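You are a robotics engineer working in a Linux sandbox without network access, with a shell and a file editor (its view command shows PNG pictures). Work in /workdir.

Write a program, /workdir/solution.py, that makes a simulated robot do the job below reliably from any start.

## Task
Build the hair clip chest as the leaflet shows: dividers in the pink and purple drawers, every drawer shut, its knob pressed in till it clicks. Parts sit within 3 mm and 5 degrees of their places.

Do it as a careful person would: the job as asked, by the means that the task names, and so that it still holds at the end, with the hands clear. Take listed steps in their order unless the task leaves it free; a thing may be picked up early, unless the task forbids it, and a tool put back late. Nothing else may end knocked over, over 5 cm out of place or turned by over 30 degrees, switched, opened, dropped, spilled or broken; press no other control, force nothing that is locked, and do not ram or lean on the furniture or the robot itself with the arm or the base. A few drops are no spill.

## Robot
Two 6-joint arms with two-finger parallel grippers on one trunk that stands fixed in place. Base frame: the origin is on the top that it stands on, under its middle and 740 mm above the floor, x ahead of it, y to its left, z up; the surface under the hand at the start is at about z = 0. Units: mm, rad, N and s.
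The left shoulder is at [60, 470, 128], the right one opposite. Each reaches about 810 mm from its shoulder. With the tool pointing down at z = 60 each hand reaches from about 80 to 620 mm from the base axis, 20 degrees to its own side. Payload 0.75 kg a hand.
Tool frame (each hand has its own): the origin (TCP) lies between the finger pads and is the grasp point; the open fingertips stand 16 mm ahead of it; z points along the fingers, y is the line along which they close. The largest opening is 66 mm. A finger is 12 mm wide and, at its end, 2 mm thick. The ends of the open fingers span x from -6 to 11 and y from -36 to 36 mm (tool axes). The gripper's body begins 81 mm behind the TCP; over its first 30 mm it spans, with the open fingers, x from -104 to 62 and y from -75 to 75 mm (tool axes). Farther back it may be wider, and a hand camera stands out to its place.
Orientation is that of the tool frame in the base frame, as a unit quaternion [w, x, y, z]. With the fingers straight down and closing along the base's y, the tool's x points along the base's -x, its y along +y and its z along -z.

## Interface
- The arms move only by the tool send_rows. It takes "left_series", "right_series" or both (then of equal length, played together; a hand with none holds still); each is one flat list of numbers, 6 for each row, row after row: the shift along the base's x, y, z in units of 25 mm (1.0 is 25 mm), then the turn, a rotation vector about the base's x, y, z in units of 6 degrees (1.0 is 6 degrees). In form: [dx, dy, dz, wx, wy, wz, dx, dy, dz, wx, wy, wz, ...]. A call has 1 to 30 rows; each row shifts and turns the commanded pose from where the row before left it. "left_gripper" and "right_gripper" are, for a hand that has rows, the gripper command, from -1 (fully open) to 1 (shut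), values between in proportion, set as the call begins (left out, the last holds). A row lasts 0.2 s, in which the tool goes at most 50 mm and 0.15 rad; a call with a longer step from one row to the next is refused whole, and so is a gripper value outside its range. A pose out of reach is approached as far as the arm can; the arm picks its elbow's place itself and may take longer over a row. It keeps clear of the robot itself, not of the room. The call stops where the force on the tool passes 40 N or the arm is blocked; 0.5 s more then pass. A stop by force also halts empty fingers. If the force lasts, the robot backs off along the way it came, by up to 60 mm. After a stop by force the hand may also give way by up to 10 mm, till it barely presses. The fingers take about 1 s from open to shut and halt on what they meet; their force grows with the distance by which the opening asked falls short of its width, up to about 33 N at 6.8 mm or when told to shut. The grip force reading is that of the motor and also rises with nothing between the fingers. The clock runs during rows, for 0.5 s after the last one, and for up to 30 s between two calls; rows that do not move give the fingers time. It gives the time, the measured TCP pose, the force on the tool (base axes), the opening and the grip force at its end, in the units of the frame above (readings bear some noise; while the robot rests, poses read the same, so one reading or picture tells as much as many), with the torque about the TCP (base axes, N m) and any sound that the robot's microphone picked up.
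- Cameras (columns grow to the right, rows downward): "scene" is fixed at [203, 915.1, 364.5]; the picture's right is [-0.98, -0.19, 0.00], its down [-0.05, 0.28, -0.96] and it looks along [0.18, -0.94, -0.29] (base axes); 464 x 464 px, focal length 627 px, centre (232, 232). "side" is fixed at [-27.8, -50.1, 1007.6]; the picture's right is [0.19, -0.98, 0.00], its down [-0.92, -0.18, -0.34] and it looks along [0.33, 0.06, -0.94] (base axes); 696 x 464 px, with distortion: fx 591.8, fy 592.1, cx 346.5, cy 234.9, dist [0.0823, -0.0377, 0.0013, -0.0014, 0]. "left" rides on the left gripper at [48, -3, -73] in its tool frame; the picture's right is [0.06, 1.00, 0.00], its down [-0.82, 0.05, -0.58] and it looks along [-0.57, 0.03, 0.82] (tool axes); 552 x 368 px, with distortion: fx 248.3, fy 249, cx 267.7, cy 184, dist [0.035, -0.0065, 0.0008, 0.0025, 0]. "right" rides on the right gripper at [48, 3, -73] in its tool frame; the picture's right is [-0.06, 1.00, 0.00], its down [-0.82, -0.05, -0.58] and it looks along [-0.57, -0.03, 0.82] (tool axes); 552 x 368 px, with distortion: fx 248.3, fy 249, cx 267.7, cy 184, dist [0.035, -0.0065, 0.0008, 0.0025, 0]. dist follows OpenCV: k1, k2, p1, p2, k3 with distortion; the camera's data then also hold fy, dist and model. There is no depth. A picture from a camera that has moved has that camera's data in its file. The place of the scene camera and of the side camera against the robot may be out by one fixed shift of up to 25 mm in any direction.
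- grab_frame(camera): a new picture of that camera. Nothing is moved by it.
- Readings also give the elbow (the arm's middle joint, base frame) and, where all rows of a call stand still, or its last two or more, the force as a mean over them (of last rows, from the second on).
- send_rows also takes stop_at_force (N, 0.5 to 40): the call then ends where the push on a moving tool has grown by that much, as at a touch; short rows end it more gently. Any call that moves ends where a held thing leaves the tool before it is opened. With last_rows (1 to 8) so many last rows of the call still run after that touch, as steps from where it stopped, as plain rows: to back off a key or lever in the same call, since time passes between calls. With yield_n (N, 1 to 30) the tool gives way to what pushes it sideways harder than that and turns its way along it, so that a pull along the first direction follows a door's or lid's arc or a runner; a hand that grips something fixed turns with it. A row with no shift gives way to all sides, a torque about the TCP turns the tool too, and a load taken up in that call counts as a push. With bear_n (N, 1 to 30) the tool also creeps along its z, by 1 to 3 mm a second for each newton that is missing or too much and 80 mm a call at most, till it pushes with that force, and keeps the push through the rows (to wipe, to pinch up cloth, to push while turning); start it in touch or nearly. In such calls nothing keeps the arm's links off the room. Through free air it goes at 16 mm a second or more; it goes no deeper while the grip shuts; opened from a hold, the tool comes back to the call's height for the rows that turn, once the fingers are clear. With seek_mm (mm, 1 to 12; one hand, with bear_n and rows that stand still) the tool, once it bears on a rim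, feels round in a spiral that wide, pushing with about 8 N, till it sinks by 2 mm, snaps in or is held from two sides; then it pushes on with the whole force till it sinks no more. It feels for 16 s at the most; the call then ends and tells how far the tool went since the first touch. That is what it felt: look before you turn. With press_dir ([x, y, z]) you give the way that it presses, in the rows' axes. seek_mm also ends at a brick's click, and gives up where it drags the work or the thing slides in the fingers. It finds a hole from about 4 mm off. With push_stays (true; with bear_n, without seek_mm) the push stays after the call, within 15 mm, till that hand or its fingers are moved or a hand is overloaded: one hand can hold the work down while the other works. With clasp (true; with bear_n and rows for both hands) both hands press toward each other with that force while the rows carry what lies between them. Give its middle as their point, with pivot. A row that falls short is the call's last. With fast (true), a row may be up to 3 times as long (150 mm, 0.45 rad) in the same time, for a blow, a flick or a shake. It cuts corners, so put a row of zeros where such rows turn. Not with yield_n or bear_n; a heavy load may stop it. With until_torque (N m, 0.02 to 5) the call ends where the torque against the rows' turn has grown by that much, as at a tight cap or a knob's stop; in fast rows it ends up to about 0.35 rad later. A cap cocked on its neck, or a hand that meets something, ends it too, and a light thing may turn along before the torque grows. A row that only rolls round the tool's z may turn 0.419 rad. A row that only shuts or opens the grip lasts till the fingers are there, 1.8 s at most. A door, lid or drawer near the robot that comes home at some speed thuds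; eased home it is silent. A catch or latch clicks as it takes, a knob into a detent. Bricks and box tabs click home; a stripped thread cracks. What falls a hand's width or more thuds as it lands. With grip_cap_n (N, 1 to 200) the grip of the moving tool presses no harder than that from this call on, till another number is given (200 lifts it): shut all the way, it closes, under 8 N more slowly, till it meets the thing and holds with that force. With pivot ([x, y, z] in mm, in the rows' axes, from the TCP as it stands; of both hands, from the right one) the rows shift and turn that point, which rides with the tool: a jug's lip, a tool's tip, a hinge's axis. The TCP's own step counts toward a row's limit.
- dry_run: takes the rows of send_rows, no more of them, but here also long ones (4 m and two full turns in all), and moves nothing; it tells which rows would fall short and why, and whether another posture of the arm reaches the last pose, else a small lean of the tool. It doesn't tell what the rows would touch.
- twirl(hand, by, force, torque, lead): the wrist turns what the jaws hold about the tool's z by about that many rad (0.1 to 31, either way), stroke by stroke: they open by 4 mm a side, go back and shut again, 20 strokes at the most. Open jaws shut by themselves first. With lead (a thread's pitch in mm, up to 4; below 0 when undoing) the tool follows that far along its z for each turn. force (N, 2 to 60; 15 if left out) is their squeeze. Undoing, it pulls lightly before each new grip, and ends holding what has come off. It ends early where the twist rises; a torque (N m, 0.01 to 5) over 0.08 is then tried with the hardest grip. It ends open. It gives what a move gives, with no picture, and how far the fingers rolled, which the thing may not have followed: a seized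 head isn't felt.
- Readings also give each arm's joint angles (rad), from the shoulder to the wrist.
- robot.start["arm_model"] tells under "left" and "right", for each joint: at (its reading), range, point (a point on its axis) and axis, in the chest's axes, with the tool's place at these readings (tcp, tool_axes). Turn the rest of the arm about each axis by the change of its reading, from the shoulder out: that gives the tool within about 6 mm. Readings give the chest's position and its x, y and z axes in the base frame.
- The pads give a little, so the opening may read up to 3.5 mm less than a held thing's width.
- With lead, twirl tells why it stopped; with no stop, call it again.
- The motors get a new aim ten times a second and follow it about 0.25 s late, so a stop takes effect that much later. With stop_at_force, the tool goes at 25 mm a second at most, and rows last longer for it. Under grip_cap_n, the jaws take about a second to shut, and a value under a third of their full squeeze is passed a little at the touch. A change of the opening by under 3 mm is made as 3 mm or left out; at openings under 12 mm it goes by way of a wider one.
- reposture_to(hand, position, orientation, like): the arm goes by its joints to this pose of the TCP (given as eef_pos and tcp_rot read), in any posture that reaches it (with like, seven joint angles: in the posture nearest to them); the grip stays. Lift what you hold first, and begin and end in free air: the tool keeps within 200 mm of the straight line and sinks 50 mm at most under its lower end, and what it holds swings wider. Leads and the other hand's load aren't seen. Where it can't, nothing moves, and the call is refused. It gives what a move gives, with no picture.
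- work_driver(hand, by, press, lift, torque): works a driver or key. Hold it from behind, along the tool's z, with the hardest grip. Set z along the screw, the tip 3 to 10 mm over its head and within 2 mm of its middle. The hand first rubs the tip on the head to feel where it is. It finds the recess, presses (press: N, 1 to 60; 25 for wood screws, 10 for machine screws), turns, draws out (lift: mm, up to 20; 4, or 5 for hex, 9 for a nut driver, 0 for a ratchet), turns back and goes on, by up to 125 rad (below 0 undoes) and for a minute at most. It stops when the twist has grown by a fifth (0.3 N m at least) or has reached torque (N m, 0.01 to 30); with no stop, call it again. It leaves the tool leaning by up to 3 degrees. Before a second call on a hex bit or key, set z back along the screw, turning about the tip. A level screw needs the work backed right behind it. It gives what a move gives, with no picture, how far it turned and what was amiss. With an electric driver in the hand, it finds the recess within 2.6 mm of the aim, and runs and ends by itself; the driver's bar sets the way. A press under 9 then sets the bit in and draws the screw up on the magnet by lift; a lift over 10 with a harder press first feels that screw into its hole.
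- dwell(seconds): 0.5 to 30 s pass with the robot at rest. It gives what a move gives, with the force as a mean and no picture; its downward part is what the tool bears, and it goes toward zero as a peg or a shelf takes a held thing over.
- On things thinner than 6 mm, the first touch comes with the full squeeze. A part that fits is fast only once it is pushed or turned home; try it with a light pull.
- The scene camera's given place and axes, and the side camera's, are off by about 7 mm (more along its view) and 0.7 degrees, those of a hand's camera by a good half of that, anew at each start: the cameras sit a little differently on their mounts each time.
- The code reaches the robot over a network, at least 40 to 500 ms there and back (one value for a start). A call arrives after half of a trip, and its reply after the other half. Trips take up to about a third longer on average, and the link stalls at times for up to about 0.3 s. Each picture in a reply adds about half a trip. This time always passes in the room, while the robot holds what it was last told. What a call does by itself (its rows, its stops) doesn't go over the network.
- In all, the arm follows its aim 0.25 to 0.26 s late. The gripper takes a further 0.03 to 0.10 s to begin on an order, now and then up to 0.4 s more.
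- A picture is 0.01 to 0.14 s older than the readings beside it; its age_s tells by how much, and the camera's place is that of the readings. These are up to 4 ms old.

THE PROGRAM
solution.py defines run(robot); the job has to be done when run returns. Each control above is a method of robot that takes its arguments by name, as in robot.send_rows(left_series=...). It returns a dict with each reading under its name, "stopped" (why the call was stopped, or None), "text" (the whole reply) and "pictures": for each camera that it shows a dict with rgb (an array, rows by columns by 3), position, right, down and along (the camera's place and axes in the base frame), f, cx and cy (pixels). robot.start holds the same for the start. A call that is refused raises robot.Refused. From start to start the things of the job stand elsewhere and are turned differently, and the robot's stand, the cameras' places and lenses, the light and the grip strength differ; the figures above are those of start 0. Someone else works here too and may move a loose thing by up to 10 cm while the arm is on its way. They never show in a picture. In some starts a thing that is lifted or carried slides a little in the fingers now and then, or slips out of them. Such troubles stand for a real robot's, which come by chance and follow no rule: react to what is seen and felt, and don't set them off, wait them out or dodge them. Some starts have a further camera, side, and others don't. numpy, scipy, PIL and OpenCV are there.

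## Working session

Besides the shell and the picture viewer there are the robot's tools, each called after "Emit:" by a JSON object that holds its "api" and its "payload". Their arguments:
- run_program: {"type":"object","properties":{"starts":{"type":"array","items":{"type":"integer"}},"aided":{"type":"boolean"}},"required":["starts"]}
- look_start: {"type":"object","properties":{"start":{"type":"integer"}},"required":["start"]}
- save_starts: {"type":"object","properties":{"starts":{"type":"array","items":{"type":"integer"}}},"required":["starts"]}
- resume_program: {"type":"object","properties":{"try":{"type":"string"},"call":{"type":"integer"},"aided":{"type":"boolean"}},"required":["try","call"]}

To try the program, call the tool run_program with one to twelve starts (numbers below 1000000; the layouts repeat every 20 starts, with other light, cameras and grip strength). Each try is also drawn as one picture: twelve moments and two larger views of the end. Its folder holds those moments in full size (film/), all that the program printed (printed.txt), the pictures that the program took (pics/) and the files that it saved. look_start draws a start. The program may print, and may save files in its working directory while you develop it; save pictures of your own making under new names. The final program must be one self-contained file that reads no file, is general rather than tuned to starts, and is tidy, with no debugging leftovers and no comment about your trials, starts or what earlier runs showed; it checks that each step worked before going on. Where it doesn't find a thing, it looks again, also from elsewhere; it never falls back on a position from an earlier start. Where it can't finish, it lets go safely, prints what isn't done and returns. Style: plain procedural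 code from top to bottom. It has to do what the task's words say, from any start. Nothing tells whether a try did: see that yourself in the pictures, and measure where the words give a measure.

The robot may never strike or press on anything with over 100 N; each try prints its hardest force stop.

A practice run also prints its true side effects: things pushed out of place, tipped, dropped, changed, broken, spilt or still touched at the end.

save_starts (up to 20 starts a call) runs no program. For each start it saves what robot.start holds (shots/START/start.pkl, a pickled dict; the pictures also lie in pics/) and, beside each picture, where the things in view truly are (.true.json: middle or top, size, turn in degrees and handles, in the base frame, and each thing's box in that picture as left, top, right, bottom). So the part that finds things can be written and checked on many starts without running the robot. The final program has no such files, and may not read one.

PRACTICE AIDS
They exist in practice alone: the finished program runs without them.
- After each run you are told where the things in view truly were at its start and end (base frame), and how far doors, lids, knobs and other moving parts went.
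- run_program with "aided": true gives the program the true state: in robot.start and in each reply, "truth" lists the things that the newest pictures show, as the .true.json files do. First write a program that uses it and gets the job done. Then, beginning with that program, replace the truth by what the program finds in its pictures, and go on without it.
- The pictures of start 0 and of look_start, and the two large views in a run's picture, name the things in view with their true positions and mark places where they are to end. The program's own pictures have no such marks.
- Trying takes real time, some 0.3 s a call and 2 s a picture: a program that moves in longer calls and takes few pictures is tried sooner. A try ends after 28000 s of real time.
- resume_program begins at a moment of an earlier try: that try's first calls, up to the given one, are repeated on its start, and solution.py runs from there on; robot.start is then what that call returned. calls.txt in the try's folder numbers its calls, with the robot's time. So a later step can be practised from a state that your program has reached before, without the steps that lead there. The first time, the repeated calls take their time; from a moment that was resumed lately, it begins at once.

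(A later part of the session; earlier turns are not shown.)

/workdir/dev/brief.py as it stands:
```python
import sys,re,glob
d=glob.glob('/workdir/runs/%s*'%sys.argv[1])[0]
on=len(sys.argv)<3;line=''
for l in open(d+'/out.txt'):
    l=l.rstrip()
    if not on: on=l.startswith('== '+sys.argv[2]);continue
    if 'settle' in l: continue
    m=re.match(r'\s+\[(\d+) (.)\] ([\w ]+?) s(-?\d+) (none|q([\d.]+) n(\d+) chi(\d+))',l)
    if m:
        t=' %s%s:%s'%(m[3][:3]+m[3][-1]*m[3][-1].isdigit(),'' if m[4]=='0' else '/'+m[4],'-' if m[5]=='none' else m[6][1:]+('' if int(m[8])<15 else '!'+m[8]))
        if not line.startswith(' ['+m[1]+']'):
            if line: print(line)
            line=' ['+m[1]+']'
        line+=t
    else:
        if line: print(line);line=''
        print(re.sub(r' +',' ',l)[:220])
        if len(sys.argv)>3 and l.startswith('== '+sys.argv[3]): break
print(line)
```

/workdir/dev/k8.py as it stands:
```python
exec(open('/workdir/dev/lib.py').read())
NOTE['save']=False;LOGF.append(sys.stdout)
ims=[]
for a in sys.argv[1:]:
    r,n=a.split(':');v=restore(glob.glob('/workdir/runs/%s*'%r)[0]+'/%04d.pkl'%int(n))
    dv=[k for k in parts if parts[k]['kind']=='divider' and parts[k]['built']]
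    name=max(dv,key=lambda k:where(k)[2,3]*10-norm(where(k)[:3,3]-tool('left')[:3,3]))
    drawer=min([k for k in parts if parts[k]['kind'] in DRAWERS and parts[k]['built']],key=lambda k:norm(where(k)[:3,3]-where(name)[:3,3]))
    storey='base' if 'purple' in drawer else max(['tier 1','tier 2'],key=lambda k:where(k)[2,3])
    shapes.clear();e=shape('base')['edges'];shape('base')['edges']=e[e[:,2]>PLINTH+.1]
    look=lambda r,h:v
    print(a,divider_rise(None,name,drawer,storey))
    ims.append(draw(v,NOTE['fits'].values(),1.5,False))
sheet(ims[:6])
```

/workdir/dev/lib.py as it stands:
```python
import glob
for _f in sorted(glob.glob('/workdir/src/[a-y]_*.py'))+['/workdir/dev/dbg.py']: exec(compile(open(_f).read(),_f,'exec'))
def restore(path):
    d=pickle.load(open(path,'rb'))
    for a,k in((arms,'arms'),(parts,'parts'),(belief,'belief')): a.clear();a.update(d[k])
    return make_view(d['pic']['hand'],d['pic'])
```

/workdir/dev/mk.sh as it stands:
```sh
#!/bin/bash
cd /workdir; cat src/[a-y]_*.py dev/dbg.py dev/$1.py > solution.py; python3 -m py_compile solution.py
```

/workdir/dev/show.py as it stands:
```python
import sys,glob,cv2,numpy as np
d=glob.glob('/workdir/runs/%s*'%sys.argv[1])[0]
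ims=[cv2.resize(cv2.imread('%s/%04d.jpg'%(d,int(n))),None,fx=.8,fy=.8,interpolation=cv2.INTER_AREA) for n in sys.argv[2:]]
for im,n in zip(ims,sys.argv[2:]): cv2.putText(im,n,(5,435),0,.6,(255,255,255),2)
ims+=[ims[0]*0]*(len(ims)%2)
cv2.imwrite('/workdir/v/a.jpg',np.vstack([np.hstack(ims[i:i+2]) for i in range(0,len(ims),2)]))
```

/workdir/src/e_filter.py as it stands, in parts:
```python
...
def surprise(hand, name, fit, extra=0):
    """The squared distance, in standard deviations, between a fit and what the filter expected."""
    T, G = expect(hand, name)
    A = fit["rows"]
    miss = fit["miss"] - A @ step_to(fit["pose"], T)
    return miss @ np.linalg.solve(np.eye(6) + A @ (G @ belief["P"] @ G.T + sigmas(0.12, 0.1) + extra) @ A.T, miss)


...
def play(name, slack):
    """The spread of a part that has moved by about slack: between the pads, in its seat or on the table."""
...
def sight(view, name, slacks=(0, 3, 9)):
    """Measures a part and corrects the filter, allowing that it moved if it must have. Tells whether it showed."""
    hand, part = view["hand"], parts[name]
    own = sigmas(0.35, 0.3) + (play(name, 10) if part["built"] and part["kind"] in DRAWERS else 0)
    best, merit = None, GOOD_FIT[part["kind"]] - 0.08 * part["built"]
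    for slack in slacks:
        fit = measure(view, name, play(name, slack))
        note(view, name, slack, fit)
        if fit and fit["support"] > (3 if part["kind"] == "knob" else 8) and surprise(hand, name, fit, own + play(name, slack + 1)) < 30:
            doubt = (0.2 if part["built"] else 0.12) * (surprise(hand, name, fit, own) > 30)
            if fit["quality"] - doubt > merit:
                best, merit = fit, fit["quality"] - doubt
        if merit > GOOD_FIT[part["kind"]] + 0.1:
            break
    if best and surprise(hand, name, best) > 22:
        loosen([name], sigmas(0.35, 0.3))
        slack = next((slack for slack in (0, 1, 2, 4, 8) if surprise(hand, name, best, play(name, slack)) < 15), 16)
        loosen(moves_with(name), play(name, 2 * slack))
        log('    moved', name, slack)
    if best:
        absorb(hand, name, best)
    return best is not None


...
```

View /workdir/v/a.jpg

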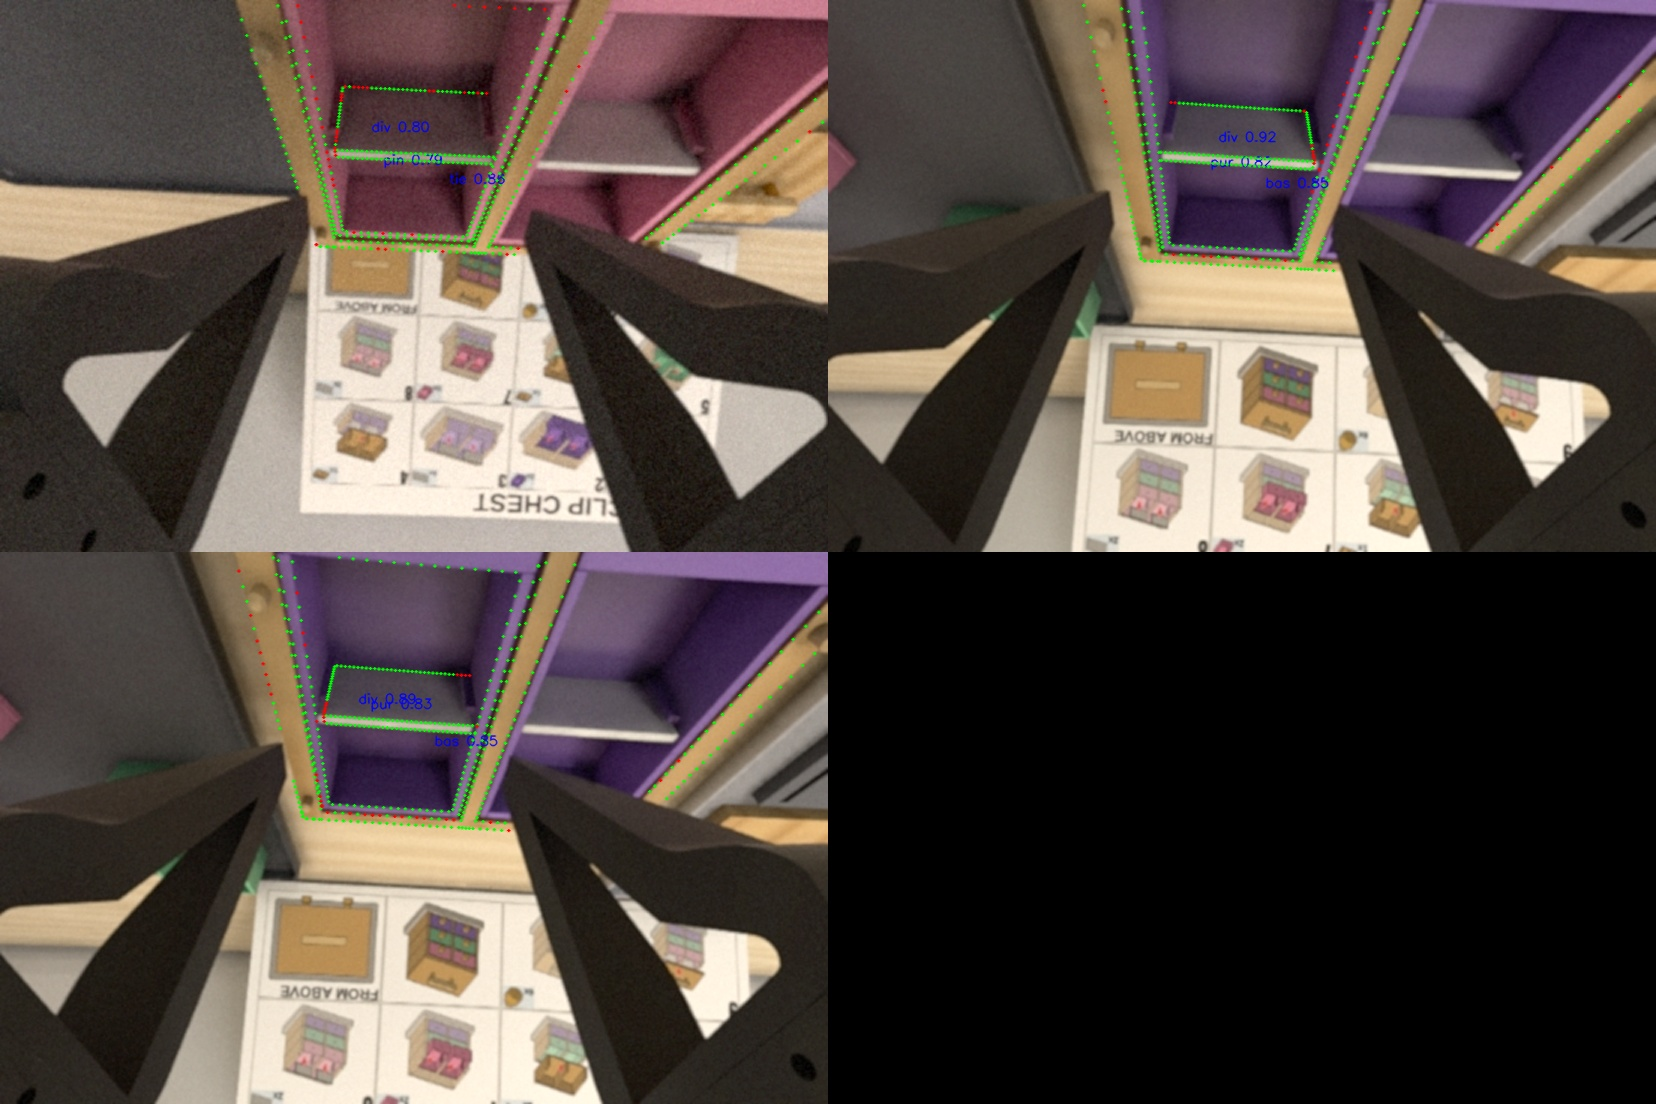

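```bash
cd /workdir && python3 - <<'E'
p='src/e_filter.py';s=open(p).read()
s=s.replace("for slack in (0, 1, 2, 4, 8) if surprise(hand, name, best, play(name, slack)) < 15), 16)","for slack in (0.5, 1, 2, 4, 8) if surprise(hand, name, best, play(name, slack)) < 15), 16)")
open(p,'w').write(s)
E
python3 dev/k8.py 035_start21:425 035_start22:182 | cut -c1-120; dev/mk.sh x3; python3 -m pyflakes solution.py 2>/dev/null | head
```

```text
    [1 l] tier 2 s0 q0.86 n148 chi38 [ 1.71 -0.75 -0.26  0.04  0.08  0.04]
    moved tier 2 0.5
    [1 l] pink 2 s0 q0.79 n100 chi17 [ 0.78 -1.1  -0.33 -0.44  0.08 -0.17]
    [1 l] divider 1 s0 q0.80 n47 chi17 [-1.06  0.47 -0.42  0.54 -0.44 -0.47]
  end True [-0.53  0.15 -0.29] [ 0.31 -0.72 -0.45]
035_start21:425 -0.28645593126567803
    [2 l] base s0 q0.85 n150 chi158 [-3.58 -0.6   0.12  0.1   0.1  -0.14]
    moved base 1
    [2 l] purple 2 s0 q0.82 n89 chi4 [-0.47 -0.44 -0.35 -0.19  0.11 -0.07]
    [2 l] divider 4 s0 q0.92 n51 chi15 [ 0.99  0.54 -0.31  0.53  0.52  0.16]
  end True [ 0.47  0.22 -0.45] [0.26 0.79 0.08]
035_start22:182 -0.4471016185720984
```

Emit:
{"api": "run_program", "payload": {"starts": [21,22,23,31,34,37]}}

```text
start 21: the program ran to its end; ended at 1524 s after 769 calls; force stops 0; side effects: none; picture: runs/036_start21/film.png
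truly, at the start (base frame, mm): clip chest base middle [383.0, 27.0, 32.0], turned -76.0 degrees; chest tier middle [307.0, 385.0, 27.0], turned -90.0 degrees; chest tier middle [439.0, 385.0, 27.0], turned -90.0 degrees; chest top middle [454.0, 228.0, 22.0], turned -90.0 degrees; purple chest drawer middle [431.0, -227.0, 21.0], turned -89.0 degrees; white drawer divider middle [366.0, 283.0, 19.0], turned 0.0 degrees; purple chest drawer middle [309.0, -143.0, 21.0], turned -89.0 degrees; white drawer divider middle [366.0, 248.0, 19.0], turned 0.0 degrees; green chest drawer middle [312.0, -315.0, 21.0], turned -89.0 degrees; green chest drawer middle [429.0, -141.0, 21.0], turned -89.0 degrees; pink chest drawer middle [311.0, -229.0, 21.0], turned -89.0 degrees; white drawer divider middle [366.0, 213.0, 19.0], turned 0.0 degrees; pink chest drawer middle [432.0, -313.0, 21.0], turned -89.0 degrees; white drawer divider middle [366.0, 178.0, 19.0], turned 0.0 degrees; drawer knob middle [275.0, 270.0, 16.0], turned 90.0 degrees; drawer knob middle [275.0, 230.0, 16.0], turned 90.0 degrees
truly, at the end (base frame, mm): clip chest base middle [345.0, -3.0, 32.0], turned -89.0 degrees; chest tier middle [345.0, -2.0, 80.0], turned -88.0 degrees; chest tier middle [345.0, -2.0, 119.0], turned -88.0 degrees; chest top middle [345.0, -2.0, 153.0], turned 92.0 degrees; purple chest drawer middle [344.0, -34.0, 39.0], turned -88.0 degrees; white drawer divider middle [347.0, -34.0, 118.0], turned 92.0 degrees; purple chest drawer middle [342.0, 29.0, 39.0], turned -89.0 degrees; white drawer divider middle [345.0, 28.0, 118.0], turned 92.0 degrees; green chest drawer middle [344.0, -34.0, 78.0], turned -88.0 degrees; green chest drawer middle [342.0, 30.0, 78.0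], turned -88.0 degrees; pink chest drawer middle [344.0, -34.0, 117.0], turned -88.0 degrees; white drawer divider middle [346.0, -34.0, 40.0], turned 92.0 degrees; pink chest drawer middle [342.0, 29.0, 117.0], turned -88.0 degrees; white drawer divider middle [345.0, 29.0, 40.0], turned 92.0 degrees; drawer knob middle [292.0, -35.0, 117.0], turned -88.0 degrees; drawer knob middle [292.0, -36.0, 78.0], turned 92.0 degrees
Trouble: stopped in row 6 (left hand): the held thing left the tool; the commanded pose is now the measured one
Trouble: stopped in row 8 (right hand): the held thing left the tool; the commanded pose is now the measured one

start 22: the program ran to its end; ended at 1561 s after 731 calls; force stops 0; side effects: none; picture: runs/036_start22/film.png
truly, at the start (base frame, mm): clip chest base middle [370.0, 22.0, 32.0], turned -113.0 degrees; chest tier middle [307.0, 385.0, 27.0], turned -90.0 degrees; chest tier middle [439.0, 385.0, 27.0], turned -90.0 degrees; chest top middle [454.0, 228.0, 22.0], turned -90.0 degrees; purple chest drawer middle [439.0, -238.0, 21.0], turned -90.0 degrees; white drawer divider middle [366.0, 283.0, 19.0], turned 0.0 degrees; purple chest drawer middle [319.0, -152.0, 21.0], turned -90.0 degrees; white drawer divider middle [366.0, 248.0, 19.0], turned 0.0 degrees; green chest drawer middle [319.0, -324.0, 21.0], turned -90.0 degrees; green chest drawer middle [439.0, -152.0, 21.0], turned -90.0 degrees; pink chest drawer middle [319.0, -238.0, 21.0], turned -90.0 degrees; white drawer divider middle [366.0, 213.0, 19.0], turned 0.0 degrees; pink chest drawer middle [439.0, -324.0, 21.0], turned -90.0 degrees; white drawer divider middle [366.0, 178.0, 19.0], turned 0.0 degrees; drawer knob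 middle [275.0, 270.0, 16.0], turned 90.0 degrees; drawer knob middle [275.0, 230.0, 16.0], turned 90.0 degrees
truly, at the end (base frame, mm): clip chest base middle [345.0, -2.0, 32.0], turned -90.0 degrees; chest tier middle [345.0, -3.0, 80.0], turned -90.0 degrees; chest tier middle [344.0, -3.0, 119.0], turned -90.0 degrees; chest top middle [344.0, -3.0, 153.0], turned 90.0 degrees; purple chest drawer middle [343.0, -33.0, 39.0], turned -90.0 degrees; purple chest drawer middle [343.0, 30.0, 39.0], turned -90.0 degrees; green chest drawer middle [342.0, -35.0, 78.0], turned -90.0 degrees; green chest drawer middle [342.0, 29.0, 78.0], turned -90.0 degrees; pink chest drawer middle [342.0, 28.0, 117.0], turned -90.0 degrees; white drawer divider middle [346.0, -33.0, 40.0], turned 90.0 degrees; pink chest drawer middle [342.0, -35.0, 117.0], turned -90.0 degrees; white drawer divider middle [346.0, 30.0, 40.0], turned -90.0 degrees; drawer knob middle [290.0, -34.0, 117.0], turned 90.0 degrees; drawer knob middle [290.0, -35.0, 78.0], turned 90.0 degrees; drawer knob middle [291.0, -33.0, 39.0], turned 90.0 degrees; drawer knob middle [290.0, 29.0, 117.0], turned -90.0 degrees

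start 23: the program ran to its end; ended at 1339 s after 696 calls; force stops 0; side effects: none; picture: runs/036_start23/film.png
truly, at the start (base frame, mm): clip chest base middle [403.0, 18.0, 32.0], turned -83.0 degrees; chest tier middle [307.0, 385.0, 27.0], turned -90.0 degrees; chest tier middle [439.0, 385.0, 27.0], turned -90.0 degrees; chest top middle [454.0, 228.0, 22.0], turned -90.0 degrees; purple chest drawer middle [426.0, -240.0, 21.0], turned -95.0 degrees; white drawer divider middle [366.0, 283.0, 19.0], turned 0.0 degrees; purple chest drawer middle [314.0, -144.0, 21.0], turned -95.0 degrees; white drawer divider middle [366.0, 248.0, 19.0], turned 0.0 degrees; green chest drawer middle [299.0, -316.0, 21.0], turned -95.0 degrees; green chest drawer middle [434.0, -155.0, 21.0], turned -95.0 degrees; pink chest drawer middle [307.0, -230.0, 21.0], turned -95.0 degrees; white drawer divider middle [366.0, 213.0, 19.0], turned 0.0 degrees; pink chest drawer middle [419.0, -326.0, 21.0], turned -95.0 degrees; white drawer divider middle [366.0, 178.0, 19.0], turned 0.0 degrees; drawer knob middle [275.0, 270.0, 16.0], turned 90.0 degrees; drawer knob middle [275.0, 230.0, 16.0], turned 90.0 degrees
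truly, at the end (base frame, mm): clip chest base middle [338.0, -28.0, 32.0], turned -98.0 degrees; chest tier middle [337.0, -28.0, 80.0], turned -98.0 degrees; chest tier middle [337.0, -27.0, 119.0], turned -98.0 degrees; chest top middle [337.0, -27.0, 153.0], turned 82.0 degrees; purple chest drawer middle [331.0, -59.0, 39.0], turned -97.0 degrees; white drawer divider middle [333.0, -59.0, 118.0], turned 82.0 degrees; purple chest drawer middle [340.0, 3.0, 39.0], turned -97.0 degrees; white drawer divider middle [334.0, -59.0, 40.0], turned -97.0 degrees; green chest drawer middle [331.0, -59.0, 78.0], turned -97.0 degrees; green chest drawer middle [340.0, 4.0, 78.0], turned -97.0 degrees; pink chest drawer middle [339.0, 5.0, 117.0], turned -97.0 degrees; white drawer divider middle [342.0, 5.0, 118.0], turned -97.0 degrees; pink chest drawer middle [330.0, -58.0, 117.0], turned -98.0 degrees; white drawer divider middle [343.0, 2.0, 40.0], turned 83.0 degrees; drawer knob middle [279.0, -51.0, 117.0], turned -98.0 degrees; drawer knob middle [279.0, -52.0, 78.0], turned -97.0 degrees

start 31: the program ran to its end; ended at 913 s after 449 calls; force stops 0; side effects: none; picture: runs/036_start31/film.png
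truly, at the start (base frame, mm): clip chest base middle [338.0, 28.0, 32.0], turned -96.0 degrees; chest tier middle [257.0, 385.0, 27.0], turned -90.0 degrees; chest tier middle [389.0, 385.0, 27.0], turned -90.0 degrees; chest top middle [404.0, 228.0, 22.0], turned -90.0 degrees; purple chest drawer middle [381.0, -267.0, 21.0], turned -87.0 degrees; white drawer divider middle [316.0, 283.0, 19.0], turned 0.0 degrees; purple chest drawer middle [257.0, -188.0, 21.0], turned -87.0 degrees; white drawer divider middle [316.0, 248.0, 19.0], turned 0.0 degrees; green chest drawer middle [266.0, -360.0, 21.0], turned -87.0 degrees; green chest drawer middle [376.0, -182.0, 21.0], turned -87.0 degrees; pink chest drawer middle [261.0, -274.0, 21.0], turned -87.0 degrees; white drawer divider middle [316.0, 213.0, 19.0], turned 0.0 degrees; pink chest drawer middle [386.0, -353.0, 21.0], turned -87.0 degrees; white drawer divider middle [316.0, 178.0, 19.0], turned 0.0 degrees; drawer knob middle [225.0, 270.0, 16.0], turned 90.0 degrees; drawer knob middle [225.0, 230.0, 16.0], turned 90.0 degrees
truly, at the end (base frame, mm): clip chest base middle [343.0, 1.0, 32.0], turned -90.0 degrees; chest tier middle [344.0, 1.0, 119.0], turned -90.0 degrees; chest tier middle [344.0, 1.0, 80.0], turned -90.0 degrees; chest top middle [404.0, 228.0, 22.0], turned -90.0 degrees; purple chest drawer middle [340.0, -30.0, 39.0], turned -90.0 degrees; white drawer divider middle [316.0, 283.0, 19.0], turned 0.0 degrees; purple chest drawer middle [341.0, 32.0, 39.0], turned -90.0 degrees; white drawer divider middle [316.0, 248.0, 19.0], turned 0.0 degrees; green chest drawer middle [341.0, -30.0, 78.0], turned -90.0 degrees; green chest drawer middle [342.0, 33.0, 78.0], turned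 -90.0 degrees; pink chest drawer middle [264.0, -271.0, 21.0], turned -86.0 degrees; white drawer divider middle [343.0, -30.0, 40.0], turned -90.0 degrees; pink chest drawer middle [342.0, 33.0, 117.0], turned -90.0 degrees; white drawer divider middle [344.0, 32.0, 40.0], turned 89.0 degrees; drawer knob middle [225.0, 270.0, 16.0], turned 90.0 degrees; drawer knob middle [225.0, 230.0, 16.0], turned 90.0 degrees
Trouble: base is not where it was
Trouble: stopped in row 9 (left hand): the held thing left the tool; the commanded pose is now the measured one
Trouble: stopped in row 8 (right hand): the held thing left the tool; the commanded pose is now the measured one
Trouble: a pose on the way is out of reach
Trouble: a pose on the way is out of reach
Trouble: a pose on the way is out of reach
Trouble: a pose on the way is out of reach
Trouble: a pose on the way is out of reach
Not done: pink drawers, their dividers, top, knobs

start 34: the program ran to its end; ended at 1579 s after 735 calls; force stops 0; side effects: none; picture: runs/036_start34/film.png
truly, at the start (base frame, mm): clip chest base middle [371.0, 3.0, 32.0], turned 179.0 degrees; chest tier middle [307.0, 335.0, 27.0], turned -90.0 degrees; chest tier middle [439.0, 335.0, 27.0], turned -90.0 degrees; chest top middle [454.0, 178.0, 22.0], turned -90.0 degrees; purple chest drawer middle [437.0, -298.0, 21.0], turned -91.0 degrees; white drawer divider middle [366.0, 233.0, 19.0], turned 0.0 degrees; purple chest drawer middle [318.0, -211.0, 21.0], turned -91.0 degrees; white drawer divider middle [366.0, 198.0, 19.0], turned 0.0 degrees; green chest drawer middle [316.0, -383.0, 21.0], turned -91.0 degrees; green chest drawer middle [438.0, -212.0, 21.0], turned -91.0 degrees;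 pink chest drawer middle [317.0, -297.0, 21.0], turned -91.0 degrees; white drawer divider middle [366.0, 163.0, 19.0], turned 0.0 degrees; pink chest drawer middle [436.0, -384.0, 21.0], turned -91.0 degrees; white drawer divider middle [366.0, 128.0, 19.0], turned 0.0 degrees; drawer knob middle [275.0, 220.0, 16.0], turned 90.0 degrees; drawer knob middle [275.0, 180.0, 16.0], turned 90.0 degrees
truly, at the end (base frame, mm): clip chest base middle [334.0, -25.0, 32.0], turned -96.0 degrees; chest tier middle [334.0, -24.0, 80.0], turned -96.0 degrees; chest tier middle [334.0, -24.0, 119.0], turned -97.0 degrees; chest top middle [333.0, -24.0, 153.0], turned -96.0 degrees; purple chest drawer middle [328.0, -55.0, 39.0], turned -96.0 degrees; white drawer divider middle [330.0, -55.0, 118.0], turned 83.0 degrees; purple chest drawer middle [336.0, 7.0, 39.0], turned -96.0 degrees; white drawer divider middle [338.0, 7.0, 118.0], turned 84.0 degrees; green chest drawer middle [328.0, -55.0, 78.0], turned -96.0 degrees; green chest drawer middle [335.0, 7.0, 78.0], turned -96.0 degrees; pink chest drawer middle [335.0, 7.0, 117.0], turned -96.0 degrees; white drawer divider middle [332.0, -55.0, 40.0], turned 84.0 degrees; pink chest drawer middle [328.0, -55.0, 117.0], turned -96.0 degrees; white drawer divider middle [339.0, 7.0, 40.0], turned 84.0 degrees; drawer knob middle [276.0, -49.0, 117.0], turned 84.0 degrees; drawer knob middle [277.0, -50.0, 78.0], turned -96.0 degrees

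start 37: the program ran to its end; ended at 1782 s after 903 calls; force stops 0; side effects: none; picture: runs/036_start37/film.png
truly, at the start (base frame, mm): clip chest base middle [402.0, -74.0, 32.0], turned -100.0 degrees; chest tier middle [307.0, 285.0, 27.0], turned -90.0 degrees; chest tier middle [439.0, 285.0, 27.0], turned -90.0 degrees; chest top middle [454.0, 128.0, 22.0], turned -90.0 degrees; purple chest drawer middle [430.0, -373.0, 21.0], turned -89.0 degrees; white drawer divider middle [366.0, 183.0, 19.0], turned 0.0 degrees; purple chest drawer middle [308.0, -290.0, 21.0], turned -89.0 degrees; white drawer divider middle [366.0, 148.0, 19.0], turned 0.0 degrees; green chest drawer middle [312.0, -462.0, 21.0], turned -89.0 degrees; green chest drawer middle [428.0, -287.0, 21.0], turned -89.0 degrees; pink chest drawer middle [310.0, -376.0, 21.0], turned -89.0 degrees; white drawer divider middle [366.0, 113.0, 19.0], turned 0.0 degrees; pink chest drawer middle [432.0, -459.0, 21.0], turned -89.0 degrees; white drawer divider middle [366.0, 78.0, 19.0], turned 0.0 degrees; drawer knob middle [275.0, 170.0, 16.0], turned 90.0 degrees; drawer knob middle [275.0, 130.0, 16.0], turned 90.0 degrees
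truly, at the end (base frame, mm): clip chest base middle [329.0, -70.0, 32.0], turned -112.0 degrees; chest tier middle [329.0, -70.0, 80.0], turned -111.0 degrees; chest tier middle [329.0, -70.0, 119.0], turned -111.0 degrees; chest top middle [329.0, -70.0, 153.0], turned -111.0 degrees; purple chest drawer middle [315.0, -98.0, 39.0], turned -111.0 degrees; white drawer divider middle [312.0, -98.0, 118.0], turned 69.0 degrees; purple chest drawer middle [339.0, -40.0, 39.0], turned -111.0 degrees; white drawer divider middle [341.0, -40.0, 118.0], turned 69.0 degrees; green chest drawer middle [316.0, -98.0, 78.0], turned -111.0 degrees; green chest drawer middle [339.0, -40.0, 78.0], turned -111.0 degrees; pink chest drawer middle [339.0, -39.0, 117.0], turned -111.0 degrees; white drawer divider middle [318.0, -99.0, 40.0], turned 69.0 degrees; pink chest drawer middle [316.0, -99.0, 117.0], turned -111.0 degrees; white drawer divider middle [349.0, -44.0, 40.0], turned 69.0 degrees; drawer knob middle [267.0, -80.0, 117.0], turned 69.0 degrees; drawer knob middle [267.0, -80.0, 78.0], turned -111.0 degrees
Trouble: divider 2 can't be lined up
```

```bash
cd /workdir; for r in 21 22 23 31 34 37; do echo "--- $r"; grep -c "heard: snap" runs/036_start$r/out.txt; grep -n "TROUBLE\|STOP\|TEXT" runs/036_start$r/out.txt | grep -v "snap" | cut -c1-170 | head -14; done; ls runs/036_start21 | grep -v "pkl\|jpg\|cp_"; cat runs/036_start21/printed.txt | head
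```

```text
--- 21
6
278:  STOP 290 stopped in row 6 (left hand): the held thing left the tool; the commanded pose is now the measured one
279:TROUBLE stopped in row 6 (left hand): the held thing left the tool; the commanded pose is now the measured one
316:  STOP 344 stopped in row 8 (right hand): the held thing left the tool; the commanded pose is now the measured one
317:TROUBLE stopped in row 8 (right hand): the held thing left the tool; the commanded pose is now the measured one
--- 22
6
--- 23
6
--- 31
0
36:TROUBLE base is not where it was
196:  STOP 215 stopped in row 9 (left hand): the held thing left the tool; the commanded pose is now the measured one
197:TROUBLE stopped in row 9 (left hand): the held thing left the tool; the commanded pose is now the measured one
327:  STOP 381 stopped in row 8 (right hand): the held thing left the tool; the commanded pose is now the measured one
328:TROUBLE stopped in row 8 (right hand): the held thing left the tool; the commanded pose is now the measured one
352:TROUBLE a pose on the way is out of reach
356:TROUBLE a pose on the way is out of reach
361:TROUBLE a pose on the way is out of reach
365:TROUBLE a pose on the way is out of reach
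369:TROUBLE a pose on the way is out of reach
--- 34
6
--- 37
6
148:TROUBLE divider 2 can't be lined up
calls.txt
film
film.png
out.txt
pics
printed.txt
solution.py
Trouble: stopped in row 6 (left hand): the held thing left the tool; the commanded pose is now the measured one
Trouble: stopped in row 8 (right hand): the held thing left the tool; the commanded pose is now the measured one
```

```bash
cd /workdir && grep "^==" runs/036_start37/out.txt | cut -c1-60 | tr '\n' ';'; echo; python3 dev/brief.py 036_start37 5 9
```

```text
== 0 survey None at call 17 t=46 cpu=13;== 1 place_base None at call 40 t=99 cpu=14;== 2 put_drawer purple 1 at call 62 t=142 cpu=15;== 3 shut_drawer None at call 69 t=160 cpu=16;== 4 put_drawer purple 2 at call 89 t=203 cpu=17;== 5 shut_drawer None at call 96 t=221 cpu=18;== 6 put_divider divider 2 at call 196 t=389 cpu=21;== 7 seat_divider None at call 198 t=391 cpu=22;== 8 put_divider divider 4 at call 257 t=491 cpu=25;== 9 seat_divider None at call 259 t=493 cpu=25;== 10 put_on tier 1 at call 292 t=556 cpu=28;== 11 check_on None at call 295 t=562 cpu=28;== 12 put_drawer green 2 at call 323 t=620 cpu=30;== 13 shut_drawer None at call 330 t=638 cpu=30;== 14 put_drawer green 1 at call 349 t=681 cpu=31;== 15 shut_drawer None at call 356 t=698 cpu=32;== 16 put_on tier 2 at call 411 t=798 cpu=35;== 17 check_on None at call 414 t=804 cpu=35;== 18 put_drawer pink 1 at call 437 t=854 cpu=36;== 19 shut_drawer None at call 444 t=873 cpu=37;== 20 put_drawer pink 2 at call 465 t=918 cpu=38;== 21 shut_drawer None at call 472 t=936 cpu=39;== 22 put_divider divider 1 at call 509 t=1011 cpu=41;== 23 seat_divider None at call 511 t=1013 cpu=41;== 24 put_divider divider 3 at call 543 t=1080 cpu=43;== 25 seat_divider None at call 545 t=1083 cpu=44;== 26 put_on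 top at call 584 t=1157 cpu=46;== 27 check_on None at call 587 t=1162 cpu=46;== 28 put_knob knob 1 at call 699 t=1355 cpu=53;== 29 check_knob None at call 702 t=1361 cpu=53;== 30 put_knob knob 4 at call 733 t=1428 cpu=56;== 31 check_knob None at call 736 t=1433 cpu=57;== 32 put_knob knob 2 at call 766 t=1501 cpu=59;== 33 check_knob None at call 769 t=1507 cpu=60;== 34 put_knob knob 5 at call 823 t=1606 cpu=62;== 35 check_knob None at call 826 t=1612 cpu=62;== 36 put_knob knob 3 at call 859 t=1682 cpu=65;== 37 check_knob None at call 862 t=1688 cpu=65;== 38 put_knob knob 6 at call 895 t=1758 cpu=67;== 39 check_knob None at call 898 t=1764 cpu=67;== 40 clear_hands None at call 903 t=1782 cpu=68;
 [99] div1/-1:.94 div2/-1:.98 div3/-1:.92 div4/-1:.86
 [101] div2:.93
 [104] div2:.90
 pick miss divider 2 [ 0.21 -0.21 0.31 0.17 0.23 0.19]
 [112] bas:.87 pur1:.84 div2:.86
 [114] bas:.89 pur1:.82!52
 moved purple 1 0.5
 [114] div2:.89
 before [ 0.78 -0.78 1.05] [-0.03 0.12 -0.1 ] [0. 0. 0.]
 pressed [-0.39 -0.36 -5.8 ]
 [121] pur1:.65 div2:.94
 before [-0.31 -0.61 1.31] [-0.01 0.14 -0. ] [0. 0. 0.]
 pressed [1.43 0.83 1.56]
 [129] pur1:.70!20 div2:.92!93
 moved divider 2 0.5
 before [-0.52 -0.73 1.1 ] [-0.21 0.15 0.37] [0. 0. 0.]
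 pressed [0.2 1.68 0.53]
 [137] pur1:.80 div2:.94
 before [-0.27 -2.26 -1.27] [-0.28 0.36 -0.3 ] [0.7 0. 0. ]
TROUBLE divider 2 can't be lined up
 [149] bas:.90 pur1:.79 div2:.87
 [151] bas:.85 pur1:.74 div2:.92
 before [ 0.55 -0.12 3.63] [ 0.18 -0.02 0.16] [0. 0. 0.]
 pressed [-0.71 -1.03 -6.08]
 [158] pur1:.70 div2:.92
 before [-0.03 -0.11 2.73] [ 0.36 -0.03 0.34] [0. 0. 0.]
 pressed [1.07 2.22 1.49]
 [164] pur1:.69 div2:.92
 before [-0.04 0.1 2.37] [ 0.33 -0.09 -0.16] [0. 0. 0.]
 pressed [0.29 1.92 1.52]
 [172] pur1:.72 div2:.92
 before [ 0.47 -0.06 2.84] [ 0.38 -0.3 0.02] [0.7 0. 0. ]
 pressed [1.94 2.23 1.6 ]
 [180] pur1:.87!26
 moved purple 1 0.5
 [180] div2:.93
 before [-1.17 -0.11 1.88] [-0.14 0.01 -0.04] [-0.7 0. 0. ]
 pressed [-0.41 1.6 0.66]
 [188] pur1:.75 div2:.95
 before [0.41 1.16 3.48] [ 0.16 -0.37 0.1 ] [0. 0.7 0. ]
 pressed [ 0.94 1.75 -5.02]
 in [ 0.39 -0.2 15.2 ]
== 6 put_divider divider 2 at call 196 t=389 cpu=21
 [198] bas:.89!18 pur1:.82 div2:.84!32
 moved divider 2 16
 end True [ 0.54 0.94 -2.16] [-0.6 0.19 0.11]
== 7 seat_divider None at call 198 t=391 cpu=22
 [201] div1/-1:.92 div3/-1:.92 div4/-1:.96
 [203] div4:.94
 [206] div4:.90
 pick miss divider 4 [ 0.05 -0.06 0.09 0.07 0.25 -0.18]
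 [216] bas:.92 pur2:.86 div4:.90
 [218] bas:.86 pur2:.74 div4:.90
 before [0.21 0.03 2.91] [-0.12 -0.01 0.01] [0. 0. 0.]
 pressed [ 2.17 1.97 -0.44]
 [226] bas:.88 pur2:.80 div4:.90
 before [0.54 0.39 2.59] [ 0.14 -0.09 -0.13] [0. 0. 0.]
 pressed [-0.86 0.03 0.22]
 [234] bas:.87 pur2:.80 div4:.91
 before [ 0.11 -0.65 0.31] [-0.25 0.16 0.15] [0.7 0. 0. ]
 pressed [-1.25 0. -4.34]
 [241] pur2:.71!20 div4:.87
 before [-0.4 0.08 1.19] [-0.47 0.08 -0.09] [0. 0. 0.]
 pressed [1.64 0.35 1.7 ]
 [249] pur2:.84 div4:.86!40
 moved divider 4 0.5
 before [-0.06 -0.39 3.86] [-0.39 0.12 0.17] [0. 0. 0.]
 pressed [ 0.77 -2.05 -4.37]
 in [ 1.61 0.13 20.2 ]
== 8 put_divider divider 4 at call 257 t=491 cpu=25
 [259] bas:.87 pur2:.81 div4:.92!41
 moved divider 4 16
 end True [ 1.43 0.5 -0.75] [-0.34 0.2 -0.01]
== 9 seat_divider None at call 259 t=493 cpu=25
```

```bash
cd /workdir && python3 dev/brief.py 036_start37 21 25; python3 dev/show.py 036_start37 198 249 259 511 545 573
```

```text
 [476] div1/-1:.97 div3/-1:.93
 [478] div1:.92
 [481] div1:.87
 pick miss divider 1 [-1.41 -0.44 -0.37 -0.41 -0.3 0.41]
 [492] tie2:.85 pin1:.85 div1:.92
 [494] tie2:.84 pin1:.80 div1:.73
 before [-0.13 -0.54 1.99] [-0.29 0.11 -0.41] [0. 0. 0.]
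 pressed [-1.57 0.4 -7.64]
 [501] pin1:.88!15 div1:.82
 before [-0.02 0.07 2.32] [-0.1 0.06 -0.14] [0. 0. 0.]
 pressed [ 0.43 -1.72 -8.32]
 in [ 1.21 -0.06 16.9 ]
== 22 put_divider divider 1 at call 509 t=1011 cpu=41
 [511] tie2:.84 pin1:.88 div1:.93!26
 moved divider 1 0.5
 end True [ 1.12 0.35 -0.9 ] [-0.42 0.65 0.02]
== 23 seat_divider None at call 511 t=1013 cpu=41
 [514] div3/-1:.97
 [516] div3:.94
 [519] div3:.93
 pick miss divider 3 [ 0.23 0.7 -0.28 -0.17 -0.24 -0.11]
 [526] tie2:.74!74 tie2/3:.76!80 tie2/9:.75!80
 moved tier 2 2
 [526] pin2:.84 div3:.85
 [528] tie2:.81 pin2:.79 div3:.82
 before [-0.44 0.98 3.16] [-0.38 -0.43 -0.05] [0. 0. 0.]
 pressed [ 0.94 -1.78 -8.03]
 [535] pin2:.80 div3:.85
 before [-0.6 1.37 3.06] [-0.12 -0.2 -0.02] [0. 0. 0.]
 pressed [ 0.54 -1.6 -8.78]
 in [ 0.4 -0.49 15.81]
== 24 put_divider divider 3 at call 543 t=1080 cpu=43
 [545] tie2:.75!102 tie2/3:.79!162 tie2/9:.79!162
 moved tier 2 2
 [545] pin2:.87 div3:.75
 end True [-0.01 -0. -4.13] [ 0.15 -0.12 -0.16]
== 25 seat_divider None at call 545 t=1083 cpu=44
[ WARN:0@0.030] global loadsave.cpp:275 findDecoder imread_('/workdir/runs/036_start37/0573.jpg'): can't open/read file: check file path/integrity
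Traceback (most recent call last):
  File "/workdir/dev/show.py", line 3, in <module>
    ims=[cv2.resize(cv2.imread('%s/%04d.jpg'%(d,int(n))),None,fx=.8,fy=.8,interpolation=cv2.INTER_AREA) for n in sys.argv[2:]]
         ~~~~~~~~~~^^^^^^^^^^^^^^^^^^^^^^^^^^^^^^^^^^^^^^^^^^^^^^^^^^^^^^^^^^^^^^^^^^^^^^^^^^^^^^^^^^^^
cv2.error: OpenCV(4.12.0) /io/opencv/modules/imgproc/src/resize.cpp:4208: error: (-215:Assertion failed) !ssize.empty() in function 'resize'
```

View /workdir/v/a.jpg

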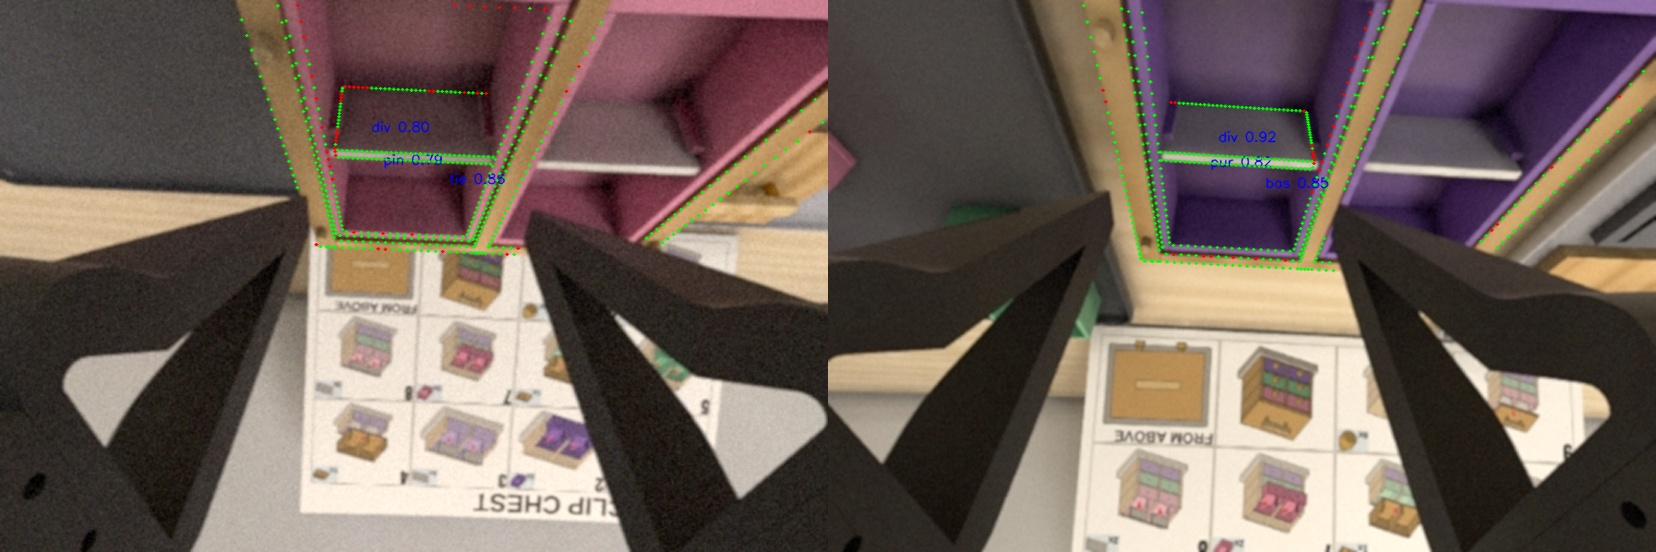

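```bash
cd /workdir && python3 dev/show.py 036_start37 198 249 259 511 535 545
```

```text
(no output)
```

View /workdir/v/a.jpg

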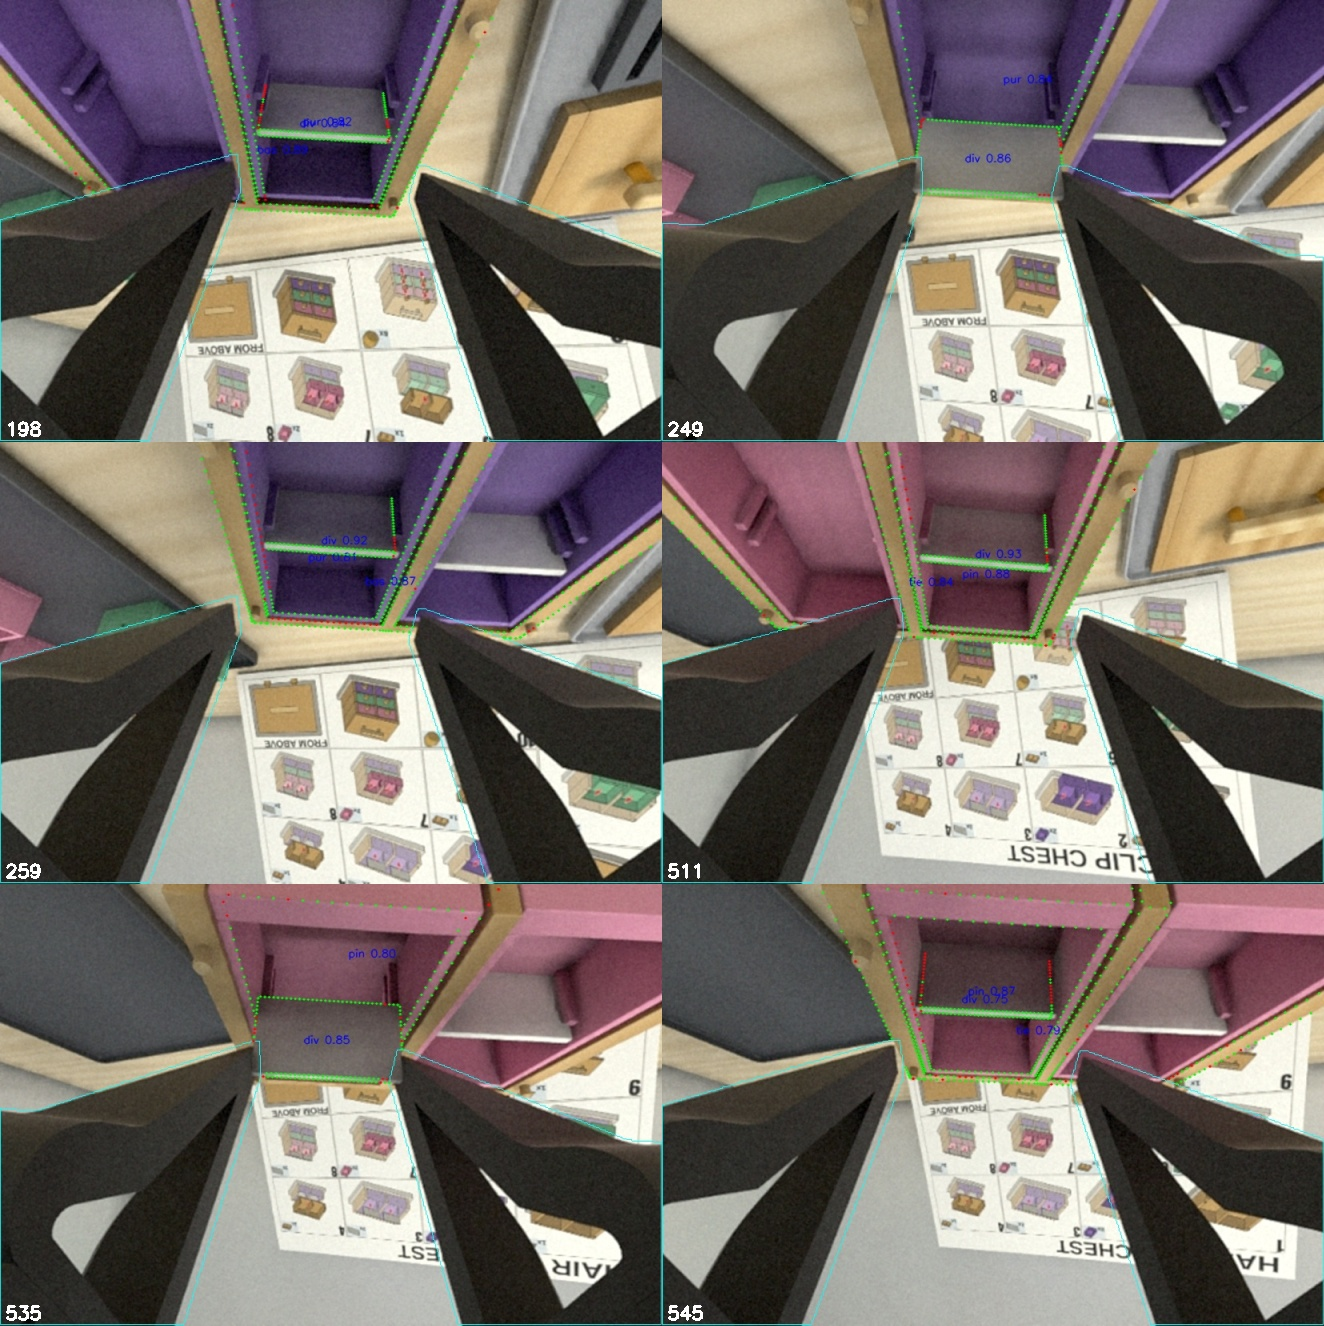

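```bash
cd /workdir && cat dev/zoom.py dev/rib.py | head -60; grep "\[1[0-9][0-9] l\] \(base\|purple\|divider\)" runs/036_start37/out.txt | cut -c1-110 | tail -32; python3 dev/zoom.py 036_start37 170,0,390,200,3.5,2 112 188 198 259
```

```text
import sys,glob,cv2,numpy as np
d=glob.glob('/workdir/runs/%s*'%sys.argv[1])[0]
x0,y0,x1,y1,k,cols=[float(v) for v in sys.argv[2].split(',')]
ims=[cv2.resize(cv2.imread('%s/%04d.jpg'%(d,int(n)))[int(y0*1.5):int(y1*1.5),int(x0*1.5):int(x1*1.5)],None,fx=k/1.5,fy=k/1.5,interpolation=cv2.INTER_CUBIC) for n in sys.argv[3:]]
for im,n in zip(ims,sys.argv[3:]): cv2.putText(im,n,(5,20),0,.6,(255,255,255),2)
cols=int(cols);ims+=[ims[0]*0]*(-len(ims)%cols)
cv2.imwrite('/workdir/v/a.jpg',np.vstack([np.hstack(ims[i:i+cols]) for i in range(0,len(ims),cols)]))
exec(open('dev/lib.py').read())
NOTE['save']=False;LOGF.append(sys.stdout)
ims=[]
for n,name in ((74,'purple1'),(76,'purple1'),(76,'purple2'),(88,'purple2'),(90,'purple2')):
    v=restore('runs/015_start0/%04d.pkl'%n)
    f=measure(v,name,sigmas(.5,.3));T=f['pose'];print(f['quality'],inverse(T)[:3,3])
    g=v['rgb'].astype(np.float32).mean(2)
    for sx in(-1,1):
        ys,xs=np.meshgrid(np.arange(-7,13,1/14),sx*np.arange(14,30,1/14))
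        px=project(v,carry(T,np.stack([xs,ys,0*ys+26],-1)))
        im=sample(g,px,cv2.INTER_CUBIC);im=np.clip((im.astype(float)-np.percentile(im,1))*255/(np.percentile(im,75)-np.percentile(im,1)+1),0,255).astype(np.uint8)
        im=cv2.cvtColor(im,cv2.COLOR_GRAY2BGR)
        for y in range(-6,13): cv2.line(im,((y+7)*14,0),((y+7)*14,60 if y in(0,3,6) else 20),(0,0,255) if y==3 else (0,255,0),1)
        for x in (20,25): cv2.line(im,(0,(x-14)*14),(30,(x-14)*14),(0,255,0))
        ims.append(im)
sheet(ims,4)
    [104 l] divider 2 s0 q0.90 n40 chi3 [ 0.48  0.39 -0.83 -0.48 -0.34 -0.26]
    [112 l] base s0 q0.87 n109 chi13 [-1.12  0.73  1.35  0.05 -0.44 -0.55]
    [112 l] purple 1 s0 q0.84 n51 chi5 [-0.03  0.06  0.07 -0.11 -0.12 -0.24]
    [112 l] divider 2 s0 q0.86 n53 chi1 [ 0.39  0.99  0.42  1.39  0.12 -0.07]
    [114 l] base s0 q0.89 n141 chi10 [ 0.    0.03 -1.25 -0.22 -0.15 -0.33]
    [114 l] purple 1 s0 q0.82 n62 chi52 [-0.04  2.14  0.39  0.6  -0.06  0.07]
    [114 l] divider 2 s0 q0.89 n55 chi1 [-0.07 -0.01  0.1   0.22  0.49  0.47]
    [121 l] purple 1 s0 q0.65 n52 chi2 [ 0.12  0.55  0.21 -0.05  0.07 -0.17]
    [121 l] divider 2 s0 q0.94 n57 chi0 [-0.03  0.06  0.01 -0.05  0.08  0.2 ]
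    [129 l] purple 1 s0 q0.70 n51 chi20 [ 1.01  0.04  1.64 -0.44  0.02  0.18]
    [129 l] divider 2 s0 q0.92 n58 chi93 [ 0.02 -1.73  0.47 -3.2   0.16  0.32]
    [137 l] purple 1 s0 q0.80 n37 chi2 [-0.72  0.13 -0.36 -0.09  0.34 -0.01]
    [137 l] divider 2 s0 q0.94 n59 chi3 [ 0.01 -0.3   0.07 -0.82  0.02  0.08]
    [149 l] base s0 q0.90 n127 chi1 [-0.05  0.2  -0.66 -0.14 -0.03 -0.18]
    [149 l] purple 1 s0 q0.79 n49 chi8 [-0.01  0.16 -0.42  0.1  -0.05 -0.12]
    [149 l] divider 2 s0 q0.87 n55 chi2 [-0.02  0.03 -0.33 -0.71  0.09 -0.01]
    [151 l] base s0 q0.85 n131 chi1 [ 0.02 -0.06  0.27 -0.06 -0.05 -0.1 ]
    [151 l] purple 1 s0 q0.74 n43 chi6 [-0.09  0.02 -0.02 -0.06 -0.01 -0.21]
    [151 l] divider 2 s0 q0.92 n57 chi0 [ 0.03 -0.06  0.01 -0.2  -0.03  0.03]
    [158 l] purple 1 s0 q0.70 n63 chi2 [-0.06 -0.37 -0.17 -0.15  0.09 -0.05]
    [158 l] divider 2 s0 q0.92 n57 chi0 [-0.03  0.04 -0.05 -0.21 -0.1  -0.01]
    [164 l] purple 1 s0 q0.69 n48 chi2 [ 0.41  0.    0.01 -0.02  0.03 -0.04]
    [164 l] divider 2 s0 q0.92 n58 chi2 [ 0.   -0.2   0.04 -0.6   0.05  0.01]
    [172 l] purple 1 s0 q0.72 n44 chi6 [-0.72 -0.11  0.31  0.04  0.31 -0.09]
    [172 l] divider 2 s0 q0.92 n58 chi2 [-0.07 -0.16  0.05 -0.44  0.1   0.1 ]
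    [180 l] purple 1 s0 q0.87 n51 chi26 [ 1.57  0.5   1.    0.37 -0.08 -0.13]
    [180 l] divider 2 s0 q0.93 n59 chi3 [-0.07 -0.25  0.11 -0.46 -0.01 -0.05]
    [188 l] purple 1 s0 q0.75 n47 chi12 [-1.03  0.33 -0.86 -0.11 -0.09  0.17]
    [188 l] divider 2 s0 q0.95 n60 chi1 [-0.01 -0.17  0.07 -0.36 -0.   -0.02]
    [198 l] base s0 q0.89 n146 chi18 [ 1.94 -0.2   0.31  0.2  -0.15 -0.1 ]
    [198 l] purple 1 s0 q0.82 n77 chi7 [ 0.37 -0.06 -0.24  0.03  0.17  0.03]
    [198 l] divider 2 s0 q0.84 n42 chi32 [ 0.59  2.79 -2.45 -0.42  0.22  0.36]
```

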